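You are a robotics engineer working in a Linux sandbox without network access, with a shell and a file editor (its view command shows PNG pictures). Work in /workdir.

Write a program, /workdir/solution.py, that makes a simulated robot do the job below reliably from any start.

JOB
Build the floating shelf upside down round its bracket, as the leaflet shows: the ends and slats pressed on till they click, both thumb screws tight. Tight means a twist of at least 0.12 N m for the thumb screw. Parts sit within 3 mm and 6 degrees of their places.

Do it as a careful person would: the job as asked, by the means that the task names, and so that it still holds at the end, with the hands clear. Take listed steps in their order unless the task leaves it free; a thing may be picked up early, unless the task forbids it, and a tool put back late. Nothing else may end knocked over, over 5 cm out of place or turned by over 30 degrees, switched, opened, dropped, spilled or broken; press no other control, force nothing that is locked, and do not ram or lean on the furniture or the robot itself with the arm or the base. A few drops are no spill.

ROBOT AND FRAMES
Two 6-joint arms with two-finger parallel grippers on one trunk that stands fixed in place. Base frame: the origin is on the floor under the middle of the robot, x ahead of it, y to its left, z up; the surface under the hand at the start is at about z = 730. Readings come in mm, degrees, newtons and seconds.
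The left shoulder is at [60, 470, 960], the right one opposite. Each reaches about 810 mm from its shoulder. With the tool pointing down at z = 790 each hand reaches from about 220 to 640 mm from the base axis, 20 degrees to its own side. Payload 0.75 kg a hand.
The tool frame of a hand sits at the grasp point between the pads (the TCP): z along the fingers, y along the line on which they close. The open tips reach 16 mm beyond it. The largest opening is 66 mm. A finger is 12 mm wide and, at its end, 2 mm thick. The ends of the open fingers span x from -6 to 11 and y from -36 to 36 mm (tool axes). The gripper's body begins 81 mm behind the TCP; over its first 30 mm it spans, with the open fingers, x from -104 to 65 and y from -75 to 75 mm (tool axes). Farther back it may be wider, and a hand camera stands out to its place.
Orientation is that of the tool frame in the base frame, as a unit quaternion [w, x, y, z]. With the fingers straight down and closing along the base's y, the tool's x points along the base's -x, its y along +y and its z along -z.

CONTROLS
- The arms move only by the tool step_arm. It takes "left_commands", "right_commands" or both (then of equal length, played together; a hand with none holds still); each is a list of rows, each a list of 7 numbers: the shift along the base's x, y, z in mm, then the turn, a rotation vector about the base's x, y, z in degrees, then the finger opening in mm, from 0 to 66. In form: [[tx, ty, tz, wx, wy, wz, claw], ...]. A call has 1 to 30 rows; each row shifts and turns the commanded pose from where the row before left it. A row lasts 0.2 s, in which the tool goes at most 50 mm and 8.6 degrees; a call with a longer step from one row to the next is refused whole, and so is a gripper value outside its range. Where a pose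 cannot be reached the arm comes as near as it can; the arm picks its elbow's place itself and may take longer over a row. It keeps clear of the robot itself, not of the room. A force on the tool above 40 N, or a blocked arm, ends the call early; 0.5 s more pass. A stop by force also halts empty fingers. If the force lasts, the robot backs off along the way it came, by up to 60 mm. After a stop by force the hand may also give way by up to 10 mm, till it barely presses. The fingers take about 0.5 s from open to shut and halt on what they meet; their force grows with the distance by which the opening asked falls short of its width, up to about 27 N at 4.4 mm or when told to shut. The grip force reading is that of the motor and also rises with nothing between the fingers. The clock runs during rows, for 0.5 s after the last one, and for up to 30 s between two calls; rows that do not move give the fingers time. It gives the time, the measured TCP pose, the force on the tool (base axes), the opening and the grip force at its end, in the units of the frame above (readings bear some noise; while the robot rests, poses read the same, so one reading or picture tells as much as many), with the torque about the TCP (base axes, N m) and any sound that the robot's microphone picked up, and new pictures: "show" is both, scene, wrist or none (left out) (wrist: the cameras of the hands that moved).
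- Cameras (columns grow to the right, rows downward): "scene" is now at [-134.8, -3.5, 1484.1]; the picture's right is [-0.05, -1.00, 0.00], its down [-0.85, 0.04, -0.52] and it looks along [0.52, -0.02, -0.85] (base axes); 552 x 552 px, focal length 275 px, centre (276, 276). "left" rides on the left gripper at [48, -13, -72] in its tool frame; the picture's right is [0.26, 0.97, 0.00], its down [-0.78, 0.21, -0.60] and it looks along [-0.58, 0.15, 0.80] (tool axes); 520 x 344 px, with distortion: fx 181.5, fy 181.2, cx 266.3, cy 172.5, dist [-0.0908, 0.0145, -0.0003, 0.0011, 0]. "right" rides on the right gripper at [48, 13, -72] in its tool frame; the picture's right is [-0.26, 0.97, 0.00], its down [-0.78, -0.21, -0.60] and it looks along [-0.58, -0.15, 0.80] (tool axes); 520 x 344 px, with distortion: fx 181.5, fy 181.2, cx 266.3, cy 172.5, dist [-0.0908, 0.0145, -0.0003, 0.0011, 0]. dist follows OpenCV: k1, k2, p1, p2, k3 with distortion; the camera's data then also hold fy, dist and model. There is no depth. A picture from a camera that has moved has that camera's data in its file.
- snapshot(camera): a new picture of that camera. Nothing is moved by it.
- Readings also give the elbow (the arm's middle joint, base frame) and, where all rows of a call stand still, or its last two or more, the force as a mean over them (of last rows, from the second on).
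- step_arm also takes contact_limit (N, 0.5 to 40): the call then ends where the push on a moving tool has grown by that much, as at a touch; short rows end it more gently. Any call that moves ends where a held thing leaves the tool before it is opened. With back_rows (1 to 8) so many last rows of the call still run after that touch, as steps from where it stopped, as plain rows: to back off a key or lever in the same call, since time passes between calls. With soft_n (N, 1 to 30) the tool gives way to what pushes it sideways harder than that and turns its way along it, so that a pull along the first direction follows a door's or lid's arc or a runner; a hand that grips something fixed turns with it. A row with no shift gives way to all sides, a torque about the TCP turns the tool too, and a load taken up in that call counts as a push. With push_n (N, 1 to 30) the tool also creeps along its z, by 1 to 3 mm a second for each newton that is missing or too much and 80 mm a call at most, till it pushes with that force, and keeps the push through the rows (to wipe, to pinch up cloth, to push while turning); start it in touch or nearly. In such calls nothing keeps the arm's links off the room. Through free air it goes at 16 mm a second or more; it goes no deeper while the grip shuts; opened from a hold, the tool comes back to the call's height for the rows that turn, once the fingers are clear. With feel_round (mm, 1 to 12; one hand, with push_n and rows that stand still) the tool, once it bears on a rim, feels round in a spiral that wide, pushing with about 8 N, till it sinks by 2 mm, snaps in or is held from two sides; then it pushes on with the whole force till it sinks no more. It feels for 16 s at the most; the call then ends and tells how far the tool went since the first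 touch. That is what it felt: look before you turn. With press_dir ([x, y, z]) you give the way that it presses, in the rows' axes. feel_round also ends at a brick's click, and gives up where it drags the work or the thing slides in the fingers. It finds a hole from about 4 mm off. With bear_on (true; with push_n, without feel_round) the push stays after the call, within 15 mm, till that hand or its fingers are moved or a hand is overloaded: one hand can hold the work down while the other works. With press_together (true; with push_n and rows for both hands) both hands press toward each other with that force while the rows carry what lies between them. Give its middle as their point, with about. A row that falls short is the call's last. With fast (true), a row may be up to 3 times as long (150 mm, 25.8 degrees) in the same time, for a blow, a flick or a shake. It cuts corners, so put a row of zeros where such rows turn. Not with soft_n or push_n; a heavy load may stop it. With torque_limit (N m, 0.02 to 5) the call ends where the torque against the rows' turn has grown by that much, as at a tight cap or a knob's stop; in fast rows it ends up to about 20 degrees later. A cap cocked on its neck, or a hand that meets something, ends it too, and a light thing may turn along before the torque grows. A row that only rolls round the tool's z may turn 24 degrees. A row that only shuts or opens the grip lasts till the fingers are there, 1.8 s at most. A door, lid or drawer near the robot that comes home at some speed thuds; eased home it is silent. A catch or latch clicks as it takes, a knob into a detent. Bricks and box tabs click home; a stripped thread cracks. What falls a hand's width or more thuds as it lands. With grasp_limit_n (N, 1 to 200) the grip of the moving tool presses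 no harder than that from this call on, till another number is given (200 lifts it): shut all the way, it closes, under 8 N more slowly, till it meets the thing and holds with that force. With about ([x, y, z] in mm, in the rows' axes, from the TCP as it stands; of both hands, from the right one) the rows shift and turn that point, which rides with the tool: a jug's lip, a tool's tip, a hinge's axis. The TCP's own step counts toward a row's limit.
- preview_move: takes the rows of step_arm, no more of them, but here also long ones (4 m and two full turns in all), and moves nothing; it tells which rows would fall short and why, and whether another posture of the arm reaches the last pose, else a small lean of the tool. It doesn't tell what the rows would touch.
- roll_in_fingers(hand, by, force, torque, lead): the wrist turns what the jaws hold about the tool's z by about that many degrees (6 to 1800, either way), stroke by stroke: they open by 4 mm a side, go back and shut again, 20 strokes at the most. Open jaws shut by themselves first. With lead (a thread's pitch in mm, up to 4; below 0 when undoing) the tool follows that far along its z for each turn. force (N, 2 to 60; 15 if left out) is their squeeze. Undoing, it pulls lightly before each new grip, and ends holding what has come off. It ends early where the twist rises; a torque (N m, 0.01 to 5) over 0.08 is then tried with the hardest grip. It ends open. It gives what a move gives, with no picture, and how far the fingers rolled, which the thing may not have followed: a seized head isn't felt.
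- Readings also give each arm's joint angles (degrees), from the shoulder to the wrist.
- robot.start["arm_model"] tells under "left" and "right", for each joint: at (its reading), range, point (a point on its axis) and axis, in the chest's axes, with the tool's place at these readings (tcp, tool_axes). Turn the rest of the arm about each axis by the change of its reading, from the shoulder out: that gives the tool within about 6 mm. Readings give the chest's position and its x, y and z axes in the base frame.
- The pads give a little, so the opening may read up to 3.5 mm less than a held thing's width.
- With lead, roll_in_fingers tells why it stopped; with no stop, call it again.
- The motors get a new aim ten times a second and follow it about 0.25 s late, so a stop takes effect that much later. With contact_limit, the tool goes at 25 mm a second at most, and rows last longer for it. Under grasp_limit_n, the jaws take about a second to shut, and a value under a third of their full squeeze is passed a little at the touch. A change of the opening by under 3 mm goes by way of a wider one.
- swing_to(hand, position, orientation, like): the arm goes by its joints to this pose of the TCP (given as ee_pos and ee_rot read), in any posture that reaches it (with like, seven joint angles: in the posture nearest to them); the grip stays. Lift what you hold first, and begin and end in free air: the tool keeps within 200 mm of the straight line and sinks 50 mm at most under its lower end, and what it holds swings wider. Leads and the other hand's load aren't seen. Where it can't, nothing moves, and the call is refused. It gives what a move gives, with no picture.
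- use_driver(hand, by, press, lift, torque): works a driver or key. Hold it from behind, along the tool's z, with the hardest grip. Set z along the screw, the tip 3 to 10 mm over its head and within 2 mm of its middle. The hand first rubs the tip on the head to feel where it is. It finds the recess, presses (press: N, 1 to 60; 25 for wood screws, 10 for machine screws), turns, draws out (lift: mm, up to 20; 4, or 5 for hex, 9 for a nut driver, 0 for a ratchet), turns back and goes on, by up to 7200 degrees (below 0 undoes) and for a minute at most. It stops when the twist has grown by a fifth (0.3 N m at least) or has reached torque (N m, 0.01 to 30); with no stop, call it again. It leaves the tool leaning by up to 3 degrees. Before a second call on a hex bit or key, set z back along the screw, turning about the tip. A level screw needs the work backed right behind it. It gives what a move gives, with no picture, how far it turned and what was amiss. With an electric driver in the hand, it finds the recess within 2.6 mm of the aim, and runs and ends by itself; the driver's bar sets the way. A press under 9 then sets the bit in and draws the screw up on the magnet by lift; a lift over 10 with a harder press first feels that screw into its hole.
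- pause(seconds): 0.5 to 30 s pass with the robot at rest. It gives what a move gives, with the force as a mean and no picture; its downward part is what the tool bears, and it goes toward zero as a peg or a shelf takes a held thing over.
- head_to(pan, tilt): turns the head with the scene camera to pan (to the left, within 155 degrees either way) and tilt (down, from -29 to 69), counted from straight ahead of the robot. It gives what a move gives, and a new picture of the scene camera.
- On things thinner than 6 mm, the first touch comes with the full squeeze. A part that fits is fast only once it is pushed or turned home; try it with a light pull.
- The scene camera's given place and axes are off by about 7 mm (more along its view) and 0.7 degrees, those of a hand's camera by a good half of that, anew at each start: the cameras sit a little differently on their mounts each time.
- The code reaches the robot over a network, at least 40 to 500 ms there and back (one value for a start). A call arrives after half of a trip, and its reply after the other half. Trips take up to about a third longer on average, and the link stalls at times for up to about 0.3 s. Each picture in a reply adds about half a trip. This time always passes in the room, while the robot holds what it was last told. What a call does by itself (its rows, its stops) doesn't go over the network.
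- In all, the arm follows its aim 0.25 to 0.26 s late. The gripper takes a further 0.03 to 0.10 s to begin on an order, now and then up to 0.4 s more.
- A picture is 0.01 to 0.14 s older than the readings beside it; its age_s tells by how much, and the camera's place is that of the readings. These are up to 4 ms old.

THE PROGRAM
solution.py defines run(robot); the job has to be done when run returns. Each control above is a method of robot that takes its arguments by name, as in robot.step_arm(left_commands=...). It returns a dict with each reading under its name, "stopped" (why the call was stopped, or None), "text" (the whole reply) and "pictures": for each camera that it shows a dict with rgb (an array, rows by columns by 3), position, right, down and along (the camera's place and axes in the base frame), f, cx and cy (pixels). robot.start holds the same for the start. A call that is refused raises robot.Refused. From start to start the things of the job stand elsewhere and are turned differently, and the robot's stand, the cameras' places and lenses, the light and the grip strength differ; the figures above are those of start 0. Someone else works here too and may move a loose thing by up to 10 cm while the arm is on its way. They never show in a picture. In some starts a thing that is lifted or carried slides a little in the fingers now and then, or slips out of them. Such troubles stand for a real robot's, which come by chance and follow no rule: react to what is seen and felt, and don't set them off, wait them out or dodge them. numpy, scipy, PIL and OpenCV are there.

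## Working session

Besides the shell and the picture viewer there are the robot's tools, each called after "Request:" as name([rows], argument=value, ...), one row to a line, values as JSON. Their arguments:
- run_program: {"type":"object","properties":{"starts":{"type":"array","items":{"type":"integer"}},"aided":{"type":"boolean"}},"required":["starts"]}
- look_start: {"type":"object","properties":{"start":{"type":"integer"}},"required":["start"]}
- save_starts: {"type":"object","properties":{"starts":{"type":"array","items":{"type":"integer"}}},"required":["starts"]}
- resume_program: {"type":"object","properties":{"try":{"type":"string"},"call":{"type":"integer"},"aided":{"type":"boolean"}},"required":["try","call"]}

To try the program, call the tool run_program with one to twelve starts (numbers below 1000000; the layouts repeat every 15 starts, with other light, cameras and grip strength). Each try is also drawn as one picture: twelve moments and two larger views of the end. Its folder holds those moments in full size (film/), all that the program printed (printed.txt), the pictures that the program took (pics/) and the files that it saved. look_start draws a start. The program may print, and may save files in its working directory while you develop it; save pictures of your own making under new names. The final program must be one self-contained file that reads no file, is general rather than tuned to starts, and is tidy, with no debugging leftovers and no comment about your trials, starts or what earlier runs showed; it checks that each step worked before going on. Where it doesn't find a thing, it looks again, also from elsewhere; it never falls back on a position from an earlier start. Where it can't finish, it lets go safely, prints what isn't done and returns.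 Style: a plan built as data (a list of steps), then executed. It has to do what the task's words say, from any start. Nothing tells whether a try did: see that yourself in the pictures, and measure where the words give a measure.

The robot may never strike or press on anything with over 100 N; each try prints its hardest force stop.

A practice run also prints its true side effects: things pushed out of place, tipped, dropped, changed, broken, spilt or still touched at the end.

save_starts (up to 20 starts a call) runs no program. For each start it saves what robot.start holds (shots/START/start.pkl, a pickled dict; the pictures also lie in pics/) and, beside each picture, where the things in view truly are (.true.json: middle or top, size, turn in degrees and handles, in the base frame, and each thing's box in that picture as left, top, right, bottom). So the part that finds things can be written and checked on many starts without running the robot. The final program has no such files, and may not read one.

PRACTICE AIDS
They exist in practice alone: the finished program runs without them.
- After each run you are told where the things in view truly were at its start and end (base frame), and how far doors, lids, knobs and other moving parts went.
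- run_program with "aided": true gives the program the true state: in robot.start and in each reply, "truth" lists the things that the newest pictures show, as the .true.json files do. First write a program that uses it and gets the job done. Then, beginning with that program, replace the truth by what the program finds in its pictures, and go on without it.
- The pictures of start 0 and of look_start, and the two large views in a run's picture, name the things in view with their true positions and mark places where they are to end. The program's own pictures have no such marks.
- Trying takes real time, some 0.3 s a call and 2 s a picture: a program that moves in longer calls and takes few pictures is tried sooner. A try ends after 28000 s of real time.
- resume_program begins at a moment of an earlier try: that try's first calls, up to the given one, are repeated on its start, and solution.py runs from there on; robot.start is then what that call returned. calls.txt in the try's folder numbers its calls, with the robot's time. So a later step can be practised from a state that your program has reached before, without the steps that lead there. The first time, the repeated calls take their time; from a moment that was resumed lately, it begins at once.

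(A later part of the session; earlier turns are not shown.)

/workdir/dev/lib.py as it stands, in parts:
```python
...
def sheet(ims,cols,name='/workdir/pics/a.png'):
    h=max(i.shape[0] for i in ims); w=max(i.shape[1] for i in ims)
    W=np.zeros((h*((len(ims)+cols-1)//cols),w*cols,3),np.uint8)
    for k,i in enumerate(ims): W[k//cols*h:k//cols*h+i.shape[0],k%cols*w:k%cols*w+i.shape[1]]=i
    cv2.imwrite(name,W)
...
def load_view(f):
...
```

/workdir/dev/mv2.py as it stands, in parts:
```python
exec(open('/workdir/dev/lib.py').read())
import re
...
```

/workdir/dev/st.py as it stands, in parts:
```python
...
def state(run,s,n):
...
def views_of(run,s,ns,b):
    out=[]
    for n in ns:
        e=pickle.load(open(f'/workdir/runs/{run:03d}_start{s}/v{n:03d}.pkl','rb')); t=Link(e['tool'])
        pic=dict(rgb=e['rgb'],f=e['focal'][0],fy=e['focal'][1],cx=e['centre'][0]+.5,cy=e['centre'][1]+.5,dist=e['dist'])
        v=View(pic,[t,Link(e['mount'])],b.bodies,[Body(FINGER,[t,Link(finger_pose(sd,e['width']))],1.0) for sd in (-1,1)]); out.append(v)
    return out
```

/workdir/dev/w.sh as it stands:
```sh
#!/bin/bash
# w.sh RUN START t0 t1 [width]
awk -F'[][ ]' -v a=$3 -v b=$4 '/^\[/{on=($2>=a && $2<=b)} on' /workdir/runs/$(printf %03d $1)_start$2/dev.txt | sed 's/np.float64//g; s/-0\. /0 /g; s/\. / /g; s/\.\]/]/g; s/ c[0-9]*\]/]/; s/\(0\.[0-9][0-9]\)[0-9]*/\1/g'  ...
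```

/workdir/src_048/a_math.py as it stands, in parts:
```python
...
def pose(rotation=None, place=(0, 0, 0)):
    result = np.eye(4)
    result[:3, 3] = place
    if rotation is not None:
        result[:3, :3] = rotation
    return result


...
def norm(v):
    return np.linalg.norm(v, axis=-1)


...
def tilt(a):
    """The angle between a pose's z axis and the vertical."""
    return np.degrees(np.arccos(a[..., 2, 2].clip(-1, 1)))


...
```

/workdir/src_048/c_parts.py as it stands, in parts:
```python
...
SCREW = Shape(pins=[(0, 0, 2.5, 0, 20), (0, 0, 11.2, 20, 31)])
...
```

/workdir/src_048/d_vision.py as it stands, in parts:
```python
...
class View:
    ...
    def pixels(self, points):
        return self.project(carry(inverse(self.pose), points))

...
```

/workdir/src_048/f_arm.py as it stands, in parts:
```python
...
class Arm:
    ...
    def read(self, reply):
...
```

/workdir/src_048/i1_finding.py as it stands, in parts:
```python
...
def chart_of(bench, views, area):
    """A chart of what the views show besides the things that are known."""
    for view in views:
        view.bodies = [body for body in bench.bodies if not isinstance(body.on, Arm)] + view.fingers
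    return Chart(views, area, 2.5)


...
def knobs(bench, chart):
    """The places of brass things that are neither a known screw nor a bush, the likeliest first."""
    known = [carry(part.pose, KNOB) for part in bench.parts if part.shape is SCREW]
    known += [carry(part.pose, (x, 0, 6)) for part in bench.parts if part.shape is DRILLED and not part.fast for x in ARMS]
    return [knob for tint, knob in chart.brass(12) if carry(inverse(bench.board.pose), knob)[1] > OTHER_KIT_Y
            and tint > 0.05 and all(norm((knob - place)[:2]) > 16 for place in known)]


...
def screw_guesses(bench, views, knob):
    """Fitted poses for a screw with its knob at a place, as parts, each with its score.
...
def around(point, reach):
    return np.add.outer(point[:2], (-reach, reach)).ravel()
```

```bash
cd /workdir; export OMP_NUM_THREADS=1 OPENBLAS_NUM_THREADS=1; cat > /tmp/a.py <<'E'
exec(open('/workdir/dev/lib.py').read())
ims=[]
for run,s,ns,k in [(48,232,(29,30,31,183,184,185),(642.6,231.5,750)),(47,217,(20,21,22),(650,230,748)),(46,3757,(20,21,22),(657,228.5,750))]:
  for n in ns:
    v=load_view(f'runs/{run:03d}_start{s}/v{n:03d}.pkl'); c=v.pixels(np.array([k],float))[0].round().astype(int)
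    x0,y0=np.clip(c-30,0,(460,284)); im=cv2.resize(np.ascontiguousarray(v.rgb[y0:y0+60,x0:x0+60,::-1]),None,fx=5,fy=5,interpolation=cv2.INTER_CUBIC)[::-1,::-1].copy()
    d=k-v.pose[:3,3]; cv2.putText(im,'%d az%d sl%d d%d'%(n,np.degrees(np.arctan2(d[1],d[0])),np.degrees(np.arctan2(-d[2],norm(d[:2]))),norm(d)),(4,14),0,.5,(0,255,255),1); ims.append(im)
sheet(ims,3)
E
python /tmp/a.py
```

```text
(no output)
```

View /workdir/pics/a.png

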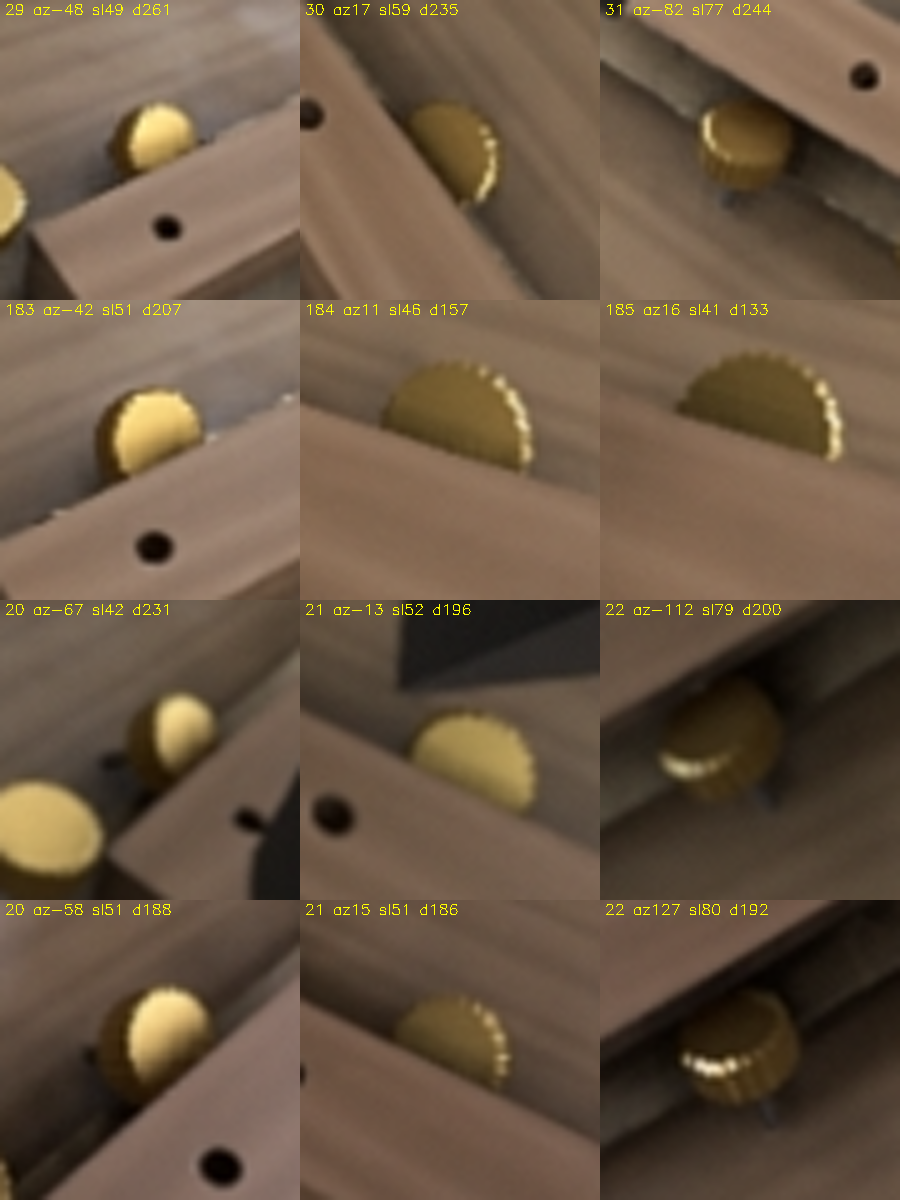

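```bash
cd /workdir; export OMP_NUM_THREADS=1 OPENBLAS_NUM_THREADS=1; dev/w.sh 48 232 1320 1356 60 | grep look; dev/w.sh 48 232 1408 1530 60 | grep 'look\|screw'; cat src/g_* | sed -n 1,204p
```

```text
[1320]  look 229 r 0.1s [0 -0.1 -1 0 0.2 0] P0.80/108 B0.81/
[1332]  look 230 l 0.1s [0.1 0.7 -0.4 0.1 0 0.1] P0.77/45 B0
[1335]  look 231 l 0.1s [0.2 0 0 0 0 0] P0.71/23 B0.40/131 
[1342]  look 232 l 0.1s [-0.2 0.1 0.6 0.1 0.2 -0] P0.51/37 B
[1347]  look 233 l 0.1s [-0.2 0 -0.3 0 0 -0.1] P0.82/48 B0.3
[1351]  look 234 l 0.1s [-0.8 -0.2 -0.3 0 0 0.1] P0.00/0 B0.
[1355]  look 235 l 0.1s [-0.2 0.3 0.5 0.2 -0.1 -0.1] P0.77/1
[1408]  look 239 r 0.1s [0 -0.4 -0.8 0.2 0 0.1] P0.77/114 B0
[1419]  look 240 l 0.1s [-0.4 0.6 0.3 -0.1 -0.1 -0.3] P0.81/
[1422]  look 241 l 0.1s [-0.3 0.2 0.3 0 0 -0] P0.80/41 B0.51
[1426]  look 242 l 0.1s [-0.2 -0.3 0.3 0.1 0 0.1] P0.72/158 
[1433]  look 243 l 0.1s [-0.4 -0.5 0.6 0 -0.1 0] P0.74/83 B0
[1436]  look 244 l 0.1s [-0.1 0.1 -0.2 0 0.1 0.1] P0.00/0 B0
[1440]  look 245 l 0.1s [0.1 -0.6 0.3 0.1 0.1 0.2] P0.68/140
[1440] screw [643 196.52 754] [(0.17, 0, None), (0.5, 138, N
[1447]  look 246 l 0.1s [0.3 0.2 -0.4 0 -0.1 0] P0.76/131 B0
[1449]  look 247 l 0.1s [-0.7 -0.8 -0.4 -0.1 -0.1 0.2] P0.79
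[1453]  look 248 l 0.1s [0.3 -0.5 0.1 0.1 -0.1 0.1] P0.95/11
[1453] screw [478 44.02 778] [(-0.2, 0, None), (0.23, 34, No
[1460]  look 249 l 0.1s [-0.3 -0.2 0.2 0.1 0 -0.2] P0.83/48 
[1464]  look 250 l 0.1s [-0.2 0.1 0 0 0 -0] P0.00/0 B0.33/12
[1468]  look 251 l 0.1s [0 -0.5 0 0.1 0 0] P0.65/180 B0.56/1
[1468] screw [648 196.52 748] [(0.21, 0, None), (0.66, 43, N
[1468] STEP put the left thumb screw in
[1468] TROUBLE put the left thumb screw in no hand can bring
[1483]  look 252 r 0.1s [-0.6 0.1 0.6 0 -0.2 0.3] P0.75/181 
[1486]  look 253 r 0.1s [-0.6 0.1 -0.2 0.2 -0.1 0.3] P0.71/2
[1492]  look 254 r 0.1s [0.2 0.3 -0.2 0 0 0.1] P0.76/144 B0.
[1506]  look 255 l 0.1s [-0.5 0.2 -0.3 0 -0.1 0] P0.72/61 B0
[1510]  look 256 l 0.1s [-0.2 0.3 0 -0.1 0 0.1] P0.79/34 B0.
[1516]  look 257 l 0.1s [0.1 -0.4 0.2 0.1 0.2 0.1] P0.53/56 
[1521]  look 258 l 0.1s [0.2 -0.3 -0.3 0.1 0.1 0.1] P0.84/23
[1524]  look 259 l 0.1s [-0.3 0.2 0.7 0 0 -0] P0.97/14 B0.60
[1529]  look 260 l 0.1s [0.2 -0.6 0.2 0.1 0 0.1] P0.64/144 B
[1529] screw [642.79 199.37 754] [(0.11, 0, None), (0.54, 13
[1529] STEP put the left thumb screw in
[1529] LEG thumb screw 38.44 right Passing [-1 -1 38 -77 134
# ---------------------------------------------------------------- what is known about the bench

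MOUNT_SPREAD = (2, 2, 7, 0.4, 0.4, 0.4)
PINCH = shift(3.5, 0, 10)


class Part:
    """A part that lies on the bench (on nothing), is held (on an arm) or rides on the panel.

    While it is held it has a grasp, and a refuge where it can be left. Once it is seen to sit in its
    place it has a seat, and once it has clicked, is lined up or is tight it is fast. A misfit has to
    be set in anew. It is stuck once no hand could take it.
    """

    grow = -0.1

    def __init__(self, name, shape, place=np.eye(4)):
        self.name, self.shape, self.link, self.on = name, shape, Link(place), None
        self.grasp, self.refuge, self.misfit, self.stuck = None, None, False, False
        self.found, self.seat, self.fast, self.turned, self.absences = False, None, False, False, 0

    @property
    def chain(self):
        return (self.link,) if self.on is None else (self.on.link, self.link)

    @property
    def pose(self):
        return end_of(self.chain)

    @property
    def middle(self):
        return carry(self.pose, (self.shape.low + self.shape.high) / 2)

    @property
    def length(self):
        return self.pose[:3, np.argmax(self.shape.high - self.shape.low)]

    @property
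    def seen_before(self):
        return self.pose[:3, 3].any()

    def put(self, place, on=None):
        self.on, self.found, self.absences = on, True, 0
        self.link.value = place if on is None else inverse(on.link.value) @ place

    def lose(self):
        """Keeps the pose only as the place from which to search."""
        self.put(self.pose)
        self.found, self.seat, self.fast = False, None, False

    def level_spread(self, side, angle, height=0.0, lean=0.0):
        """A spread in the plane of the bench."""
        return seen_from(inverse(self.pose) @ shift(*self.middle), (side, side, height, lean, lean, angle))

    def loose_spread(self, size):
        """A spread for a part that is not held. Unless it rests on a face, it may lean and rise too."""
        leans = all(norm(self.pose[2, :3] - face[2, :3]) > 1e-4 for face, _ in RESTS[self.shape])
        return self.level_spread(size, size, 0.4 * size * leans, 0.4 * size * leans)

    def held_spread(self, size):
        """A spread between the fingers, where a part slides and swings more than it twists."""
        spread = np.array([size, 0.2, size, 0.4 + self.grasp.droop * size, 1.5 * size, 0.4])
        return seen_from(inverse(self.link.value) @ PINCH, spread)

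    def square_to_pads(self, share=1.0):
        """Takes a held part to lie flat and in the middle between the pads."""
        now, meant = inverse(self.link.value) @ PINCH, self.grasp.pose @ PINCH
        closing = meant[:3, 1]
        swing = np.degrees(np.cross(now[:3, 1], closing)) * (0 if self.grasp.droop else share)
        place = now[:3, 3] + closing * (closing @ (meant - now)[:3, 3]) * share
        self.link.value = PINCH @ inverse(pose(rotation_of(swing) @ now[:3, :3], place))


def fingers_of(arm):
    return [Body(FINGER, [arm.link, Link(finger_pose(side, arm.width))], 1.0) for side in (-1, 1)]


class Bench:
    """The arms, the board with its block for the screws, and the parts."""

    def __init__(self, robot):
        self.robot, self.random, self.surveyed, self.target = robot, np.random.default_rng(0), False, None
        self.kit = [Part(name, shape) for name, shape, count in KIT for _ in range(count)]
        self.board, self.block = Part("board", BOARD), Part("block", BLOCK)
        self.panel, self.bracket, self.drilled = (self.missing(name)[0] for name in ("panel", "bracket", "drilled slat"))
        self.left, self.right = self.arms = [Arm(robot, hand) for hand in SIDES]
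        self.left.other, self.right.other = self.right, self.left
        self.leg, self.failed_legs, self.searches, self.tries, self.knocked = None, [], 0, collections.Counter(), False

    @property
    def trunk(self):
        """The pose of the robot's own stand, as the arms' errors put it."""
        left, right = (arm.errors[6:9] for arm in self.arms)
        return shift(*(left + right) / 2) @ turn(Z, np.degrees((right - left)[0] / 940))

    @property
    def parts(self):
        return [part for part in self.kit if part.found and (self.panel.found or part.on is not self.panel)]

    @property
    def bodies(self):
        return [body for body in (self.board, self.block, *self.parts) if body.found and self.board.found]

    @property
    def clicks(self):
        """How many parts were heard to click on, less those that were heard to pop off."""
        return self.left.clicks + self.right.clicks

    @property
    def clicked(self):
        return [part for part in self.kit if part.fast and part.shape in (END, *SLATS)]

    def with_riders(self, part):
        return [body for body in self.bodies if part.link in body.chain]

    def missing(self, name=None):
        return [part for part in self.kit if not part.found and name in (None, part.name)]

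    def loose(self, name=None):
        """The parts that are still to be taken."""
        return [part for part in self.parts if part is not self.panel and part.seat is None
                and not isinstance(part.on, Arm) and name in (None, part.name)]

    def unsteady(self):
        """The loose parts, and the ribs as long as no spar holds them."""
        seated = [part for part in self.parts if part.seat is not None]
        return self.loose() + seated * all(part.shape is RIB for part in seated)

    def part_in(self, seat):
        return next((part for part in self.kit if part.seat is seat), None)

    def view(self, arm):
        picture = self.robot.snapshot(camera=arm.hand)["pictures"][arm.hand]
        fingers = fingers_of(arm) + (fingers_of(arm.other) if arm.other.held else [])
        return View(picture, [arm.link, arm.mount], self.bodies, fingers)

    def calibrate_camera(self, arm):
        """Finds where the camera sits on the hand, from the edges of the fingers."""
        views = []
        for opening in (10, 30, FULL_OPENING):
            arm.grip(opening)
            views.append(self.view(arm))
            views[-1].bodies = views[-1].fingers
        Fit(views, None, {arm.mount: MOUNT_SPREAD}).seek().refine((2.0, 1.3, 0.8))

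    def look(self, arm, sought=None, view=None):
        """Corrects the arm and the parts by a new picture. Sought parts (part: spread) may be far off."""
        view, sought = view or self.view(arm), sought or {}
        spreads = {arm.link: arm.spread()}
        spreads.update({body.link: body.level_spread(0.5, 0.4) for body in self.bodies[1:] if body.on is None})
        spreads.update({part.link: spread for part, spread in sought.items()})
        if arm.held:
            self.check_hold(view, arm.held)
        fit = Fit([view], [body for body in self.bodies if body is not arm.held], spreads)
        if norm(spreads[arm.link][3:]).max() > 0.4:
            fit.seek([arm.link], [body for body in fit.bodies if body not in sought])
        for part in sought:
            fit.seek([part.link], self.with_riders(part))
        arm.learn(fit.refine().doubt(arm.link))
        self.count_absences(view)
        return view

    def count_absences(self, view):
        """Counts for each unsteady part the pictures in a row that should show it well and do not."""
        for part in self.unsteady():
            if norm(part.middle - view.pose[:3, 3]) < 300:
                share, count = agreement([view], part)
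                if count > 0.15 * len(part.shape.points):
                    part.absences = 0 if share > 0.42 else part.absences + (share < 0.3)

    @staticmethod
    def check_hold(view, part):
        """Follows a part in the fingers, and takes it to have slid only if that fits clearly better."""
        part.square_to_pads(0.5)
        before = part.link.value
        Fit([view], [part], {part.link: part.held_spread(0.25)}).refine()
        for size, doubtful in ((2.5, 1.0), (5.0, 0.55)):
            kept, (score, count) = part.link.value, agreement([view], part)
            if score < doubtful:
                part.link.value = before
                Fit([view], [part], {part.link: part.held_spread(size)}).seek()
                Fit([view], [part], {part.link: part.held_spread(0.4)}).refine()
                if agreement([view], part)[0] < score + max(0.02 * size, 5 / (count + 1)):
                    part.link.value = kept

    def refit(self, view, part, spread):
        """Seeks a part farther off, and moves it only if that fits clearly better. Tells whether it did."""
        bodies, kept = self.with_riders(part), part.link.value
        score = agreement([view], *bodies)[0]
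        Fit([view], bodies, {part.link: spread}).seek().refine()
        if agreement([view], *bodies)[0] < score + 0.06:
            part.link.value = kept
        return part.link.value is not kept

    def check(self, arm, part, size=1.3):
        """Looks at a part, which may have been pushed."""
        view, bodies = self.look(arm, {part: part.loose_spread(size)}), self.with_riders(part)
        if self.refit(view, part, part.level_spread(9, 3)):
            view = self.look(arm, {part: part.loose_spread(1.3)})
        share, count = agreement([view], part)
        if max(share, agreement([view], *bodies)[0]) < 0.36 and count > 0.1 * len(part.shape.points):
            part.lose()
            raise Trouble(f"the {part.name} is not where it was")
        return view
```

```bash
cd /workdir; export OMP_NUM_THREADS=1 OPENBLAS_NUM_THREADS=1; cat > dev/sc7.py <<'E'
exec(open('/workdir/dev/st.py').read())
def test(run,s,n,sets,knob):
    b=state(run,s,n)
    for p in b.parts:
        if p.shape is SCREW and norm(p.middle-knob)<25: p.found=False
    for ns in sets:
        vs=views_of(run,s,ns,b); t=time.process_time()
        k=knobs(b,chart_of(b,vs,around(np.array(knob),60)))[0]
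        f=list(screw_guesses(b,vs,k))
        print(run,s,ns,k.round(),'%.1fs'%(time.process_time()-t),[(round(float(a),2),int(tilt(p.pose)),int(np.degrees(np.arctan2(p.pose[1,2],p.pose[0,2])))) for a,p in sorted(f,key=lambda g:-g[0])])
test(48,232,235,[(29,30,31),(233,234,235),(29,30,31,233,234,235),(29,30,31,183,184,185),(230,231,232,233,234,235)],(642.6,231.5,750))
test(48,232,260,[(243,244,245),(249,250,251),(258,259,260),(243,244,245,249,250,251),(243,244,245,258,259,260),(249,250,251,258,259,260),(243,244,245,249,250,251,258,259,260)],(644,197,750))
E
timeout 500 python dev/sc7.py; cat src/d_* | sed -n 95,245p
```

```text
48 232 (29, 30, 31) [640. 289. 766.] 1.8s [(0.72, 0, 0), (0.71, 6, -165), (0.71, 4, -114), (0.7, 5, -152), (0.7, 7, -125), (0.69, 7, -151), (0.68, 10, -122)]
48 232 (233, 234, 235) [643. 232. 754.] 1.8s [(0.55, 41, 175), (0.54, 70, -1), (0.53, 48, 173), (0.5, 130, -5), (0.47, 51, 55), (0.44, 36, -161), (0.23, 0, 0)]
48 232 (29, 30, 31, 233, 234, 235) [643. 232. 754.] 3.4s [(0.63, 39, -171), (0.59, 38, -171), (0.59, 47, 171), (0.53, 40, 176), (0.49, 131, -6), (0.46, 92, 11), (0.23, 0, 0)]
48 232 (29, 30, 31, 183, 184, 185) [645. 232. 754.] 2.4s [(0.67, 38, -177), (0.66, 49, 172), (0.62, 38, -177), (0.61, 83, 0), (0.6, 76, -3), (0.59, 37, -175), (0.29, 0, 0)]
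48 232 (230, 231, 232, 233, 234, 235) [643. 232. 754.] 3.0s [(0.65, 40, -169), (0.62, 42, 173), (0.56, 41, 175), (0.52, 132, -7), (0.52, 70, 2), (0.5, 91, 2), (0.28, 0, 0)]
48 232 (243, 244, 245) [644. 197. 754.] 1.8s [(0.47, 43, 143), (0.46, 71, 42), (0.46, 125, 48), (0.46, 69, -15), (0.43, 41, -114), (0.43, 40, -115), (0.17, 0, 0)]
48 232 (249, 250, 251) [644. 197. 754.] 1.7s [(0.49, 177, -17), (0.48, 140, 68), (0.46, 42, -118), (0.44, 42, -117), (0.43, 50, 143), (0.41, 129, -38), (0.18, 0, 0)]
48 232 (258, 259, 260) [644. 200. 754.] 1.9s [(0.55, 137, 73), (0.47, 132, 59), (0.45, 60, -101), (0.45, 74, 30), (0.43, 43, -113), (0.42, 36, -21), (0.11, 0, 0)]
48 232 (243, 244, 245, 249, 250, 251) [644. 197. 754.] 3.4s [(0.51, 137, 60), (0.51, 136, 57), (0.49, 41, 140), (0.49, 41, -114), (0.48, 41, -115), (0.47, 41, -115), (0.22, 0, 0)]
48 232 (243, 244, 245, 258, 259, 260) [644. 197. 754.] 3.4s [(0.54, 137, 71), (0.53, 134, 57), (0.47, 42, -111), (0.46, 42, -111), (0.46, 43, -113), (0.41, 93, 53), (0.16, 0, 0)]
48 232 (249, 250, 251, 258, 259, 260) [644. 197. 754.] 3.2s [(0.53, 134, 60), (0.51, 140, 74), (0.48, 41, -106), (0.47, 43, -113), (0.47, 43, -111), (0.45, 44, -114), (0.17, 0, 0)]
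48 232 (243, 244, 245, 249, 250, 251, 258, 259, 260) [644. 197. 754.] 4.8s [(0.53, 135, 57), (0.52, 139, 69), (0.49, 42, -113), (0.49, 40, -113), (0.47, 43, -114), (0.46, 171, -9), (0.2, 0, 0)]
        points, steps, owners = body.shape.marks(carry(inverse(place), camera[:3, 3]))
        relative = inverse(camera) @ place
        ends = [view.project(carry(relative, points + steps * side)) for side in (-0.5, 0.5)]
        run = ends[1] - ends[0]
        keep = np.diff(np.floor(np.cumsum(np.minimum(norm(run), spacing)) / spacing + 1e-6), prepend=0) > 0
        keep[keep] = view.sees(carry(place, points[keep]), body)
        self.points, self.count, self.reach = points[keep], int(keep.sum()), reach
        if not self.count:
            return
        # The marks of one edge err together, so a long edge counts for little more than a short one.
        self.weights = 1 / (1 + np.bincount(owners[keep])[owners[keep]] * spacing / EDGE_WORTH)
        self.pixels = view.project(carry(relative, self.points))
        self.normals = unit(run[keep][:, ::-1] * (-1, 1))
        power, scale = view.profiles(self.pixels, self.normals, reach + 1)
        before, middle, after = power[:, :-2], power[:, 1:-1], power[:, 2:]
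        peak = (middle > before) & (middle >= after)
        self.offsets = np.arange(-reach, reach + 1) + peak * (after - before) / (
            2 * np.maximum(2 * middle - before - after, 1e-6))
        contrast = (middle * scale[:, 1:-1]) ** 2
        self.strength = peak * contrast / (contrast + 0.045 ** 2)

    def linearise(self, columns):
        """Each mark's shift along its normal so far, and its rate for each free link."""
        camera = self.view.pose
        world = carry(self.body.pose, self.points)
        local = carry(inverse(camera), world)
        here = self.view.project(local)
        slope = np.stack([((self.view.project(local + 0.01 * axis) - here) * self.normals).sum(1)
                          for axis in (X, Y, Z)], 1) * 100 @ camera[:3, :3].T
        rates = np.zeros((self.count, 6 * len(columns)))
        for chain, sign in ((self.body.chain, 1), (self.view.chain, -1)):
            frame = np.eye(4)
            for link in chain:
                frame = frame @ link.value
                if link in columns:
                    pull = slope @ frame[:3, :3]
                    lever = np.radians(np.cross(carry(inverse(frame), world), pull))
                    rates[:, 6 * columns[link]:6 * columns[link] + 6] += sign * np.c_[pull, lever]
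        return ((here - self.pixels) * self.normals).sum(1), rates

    def match(self, position, blur):
        """The miss to the likeliest edge for each mark, and the trust in it."""
        misses = self.offsets - position[:, None]
        weights = self.strength * np.exp(-0.5 * (misses / blur) ** 2)
        rows, best = np.arange(self.count), weights.argmax(1)
        return misses[rows, best], weights[rows, best] / (weights.sum(1) + 0.3)


def gather(views, bodies, reach, spacing=MARK_SPACING):
    found = [Marks(view, body, reach, spacing) for view in views for body in view.bodies
             if bodies is None or body in bodies]
    return [marks for marks in found if marks.count]


def agreement(views, *bodies):
    """The share of some bodies' visible edge marks that lie on edges, and their number."""
    found = gather(views, bodies, 2)
    hits = sum((marks.strength * np.exp(-0.5 * (marks.offsets / 1.2) ** 4)).max(1) @ marks.weights for marks in found)
    return hits / (sum(marks.weights.sum() for marks in found) + 1e-9), sum(marks.count for marks in found)


def as_matrix(spread):
    """A spread is six standard deviations, or a matrix whose columns are the likely steps."""
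    spread = np.array(spread, float)
    return spread if spread.ndim == 2 else np.diag(spread)[:, spread > 0]


def seen_from(frame, spread):
    """A spread that is given in the axes of a frame, in those of the frame's parent."""
    axes = frame[:3, :3]
    lever = np.radians(np.cross(frame[:3, 3], axes.T).T)
    return np.block([[axes, lever], [np.zeros((3, 3)), axes]]) @ as_matrix(spread)


class Fit:
    """Moves the links of spreads (link: its spread) to where the bodies' edges fit the views."""

    def __init__(self, views, bodies, spreads):
        self.views, self.bodies = views, bodies
        self.columns = {link: k for k, link in enumerate(spreads)}
        self.priors = {link: link.value for link in spreads}
        self.scale = block_diag(*map(as_matrix, spreads.values()))
        self.guess = np.zeros(self.scale.shape[1])
        self.covariance = np.eye(len(self.guess))

    def adopt(self, guess):
        self.guess = guess
        for link, step in zip(self.columns, (self.scale @ guess).reshape(-1, 6)):
            link.value = self.priors[link] @ twist(step)

    def undo(self):
        self.adopt(np.zeros(len(self.guess)))

    def doubt(self, link):
        """The covariance that is left for a link."""
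        scale = self.scale[6 * self.columns[link]:][:6]
        return scale @ self.covariance @ scale.T

    def seek(self, links=None, bodies=None, rounds=7, tries=1200):
        """A random search that narrows down from round to round, for some links by some bodies."""
        bodies = bodies or self.bodies
        found = gather(self.views, bodies, 1, 6)
        if not found:
            return self
        chosen = np.repeat([link in (links or self.columns) for link in self.columns], 6)
        chosen = np.eye(len(self.guess))[:, self.scale[chosen].any(0)]
        rates = np.concatenate([marks.linearise(self.columns)[1] for marks in found]) @ self.scale @ chosen
        reach = int(np.clip(3 * np.percentile(norm(rates), 80), 4, 45))
        peaks = np.zeros((len(rates), 4 * reach + 5), np.float32)
        row = 0
        for marks in gather(self.views, bodies, reach, 6):
            cells = np.round(2 * (marks.offsets + reach + 1)).astype(int)
            np.add.at(peaks, (row + np.arange(marks.count)[:, None], cells), marks.strength)
            row += marks.count
        keep = np.unique(np.linspace(0, len(rates) - 1, 500).astype(int))
        rates, peaks = rates[keep].astype(np.float32), peaks[keep]
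        weights = np.concatenate([marks.weights for marks in found]).astype(np.float32)
        total, weights = weights.sum(), weights[keep] / weights[keep].sum()
        starts, free = np.arange(len(peaks)) * peaks.shape[1], chosen.shape[1]
        random = np.random.default_rng(0)
        guesses = np.r_[np.zeros((1, free)), random.normal(size=(3 * tries, free)) * 1.2]
        for blur in np.geomspace(max(reach / 9, 1.2), 0.9, rounds):
            kernel = cv2.getGaussianKernel(2 * int(6 * blur) + 1, 2 * blur).astype(np.float32)
            field = cv2.filter2D(peaks, -1, kernel.T / kernel.max(), borderType=cv2.BORDER_CONSTANT)
            field = field / (1 + 0.5 * field)
            field -= 0.6 * cv2.blur(field, (int(16 * blur) | 1, 1))
            cells = (2 * (guesses.astype(np.float32) @ rates.T + reach + 1) + 0.5).astype(int)
            scores = field.ravel()[cells.clip(0, peaks.shape[1] - 1) + starts] @ weights
            elite = guesses[np.argsort(((guesses + self.guess @ chosen) ** 2).sum(1) / (3 * total) - scores)[:tries // 20]]
            spread = np.linalg.inv(rates.T * weights @ rates / (0.6 * blur) ** 2 + 4 * np.eye(free))
            steps = random.normal(size=(tries, free)) @ np.linalg.cholesky(spread).T
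            guesses = np.r_[elite, elite[(random.random(tries) ** 2 * len(elite)).astype(int)] + steps]
        self.adopt(self.guess + chosen @ elite[0])
        return self

    def refine(self, blurs=(1.3, 0.8)):
        """Least squares on the edges nearest the marks."""
        for blur in blurs:
            found = gather(self.views, self.bodies, int(2.5 * blur + 1.5))
            for _ in range(3):
                normal, pull = np.eye(len(self.guess)), -self.guess
                for marks in found:
                    position, rates = marks.linearise(self.columns)
                    rates = rates @ self.scale
                    miss, trust = marks.match(position, blur)
                    trust = 2 * trust * marks.weights / max(blur, 0.8) ** 2
                    normal += rates.T @ (rates * trust[:, None])
                    pull += rates.T @ (miss * trust)
                self.adopt(self.guess + np.linalg.solve(normal, pull))
        self.covariance = np.linalg.inv(normal)
        return self
```

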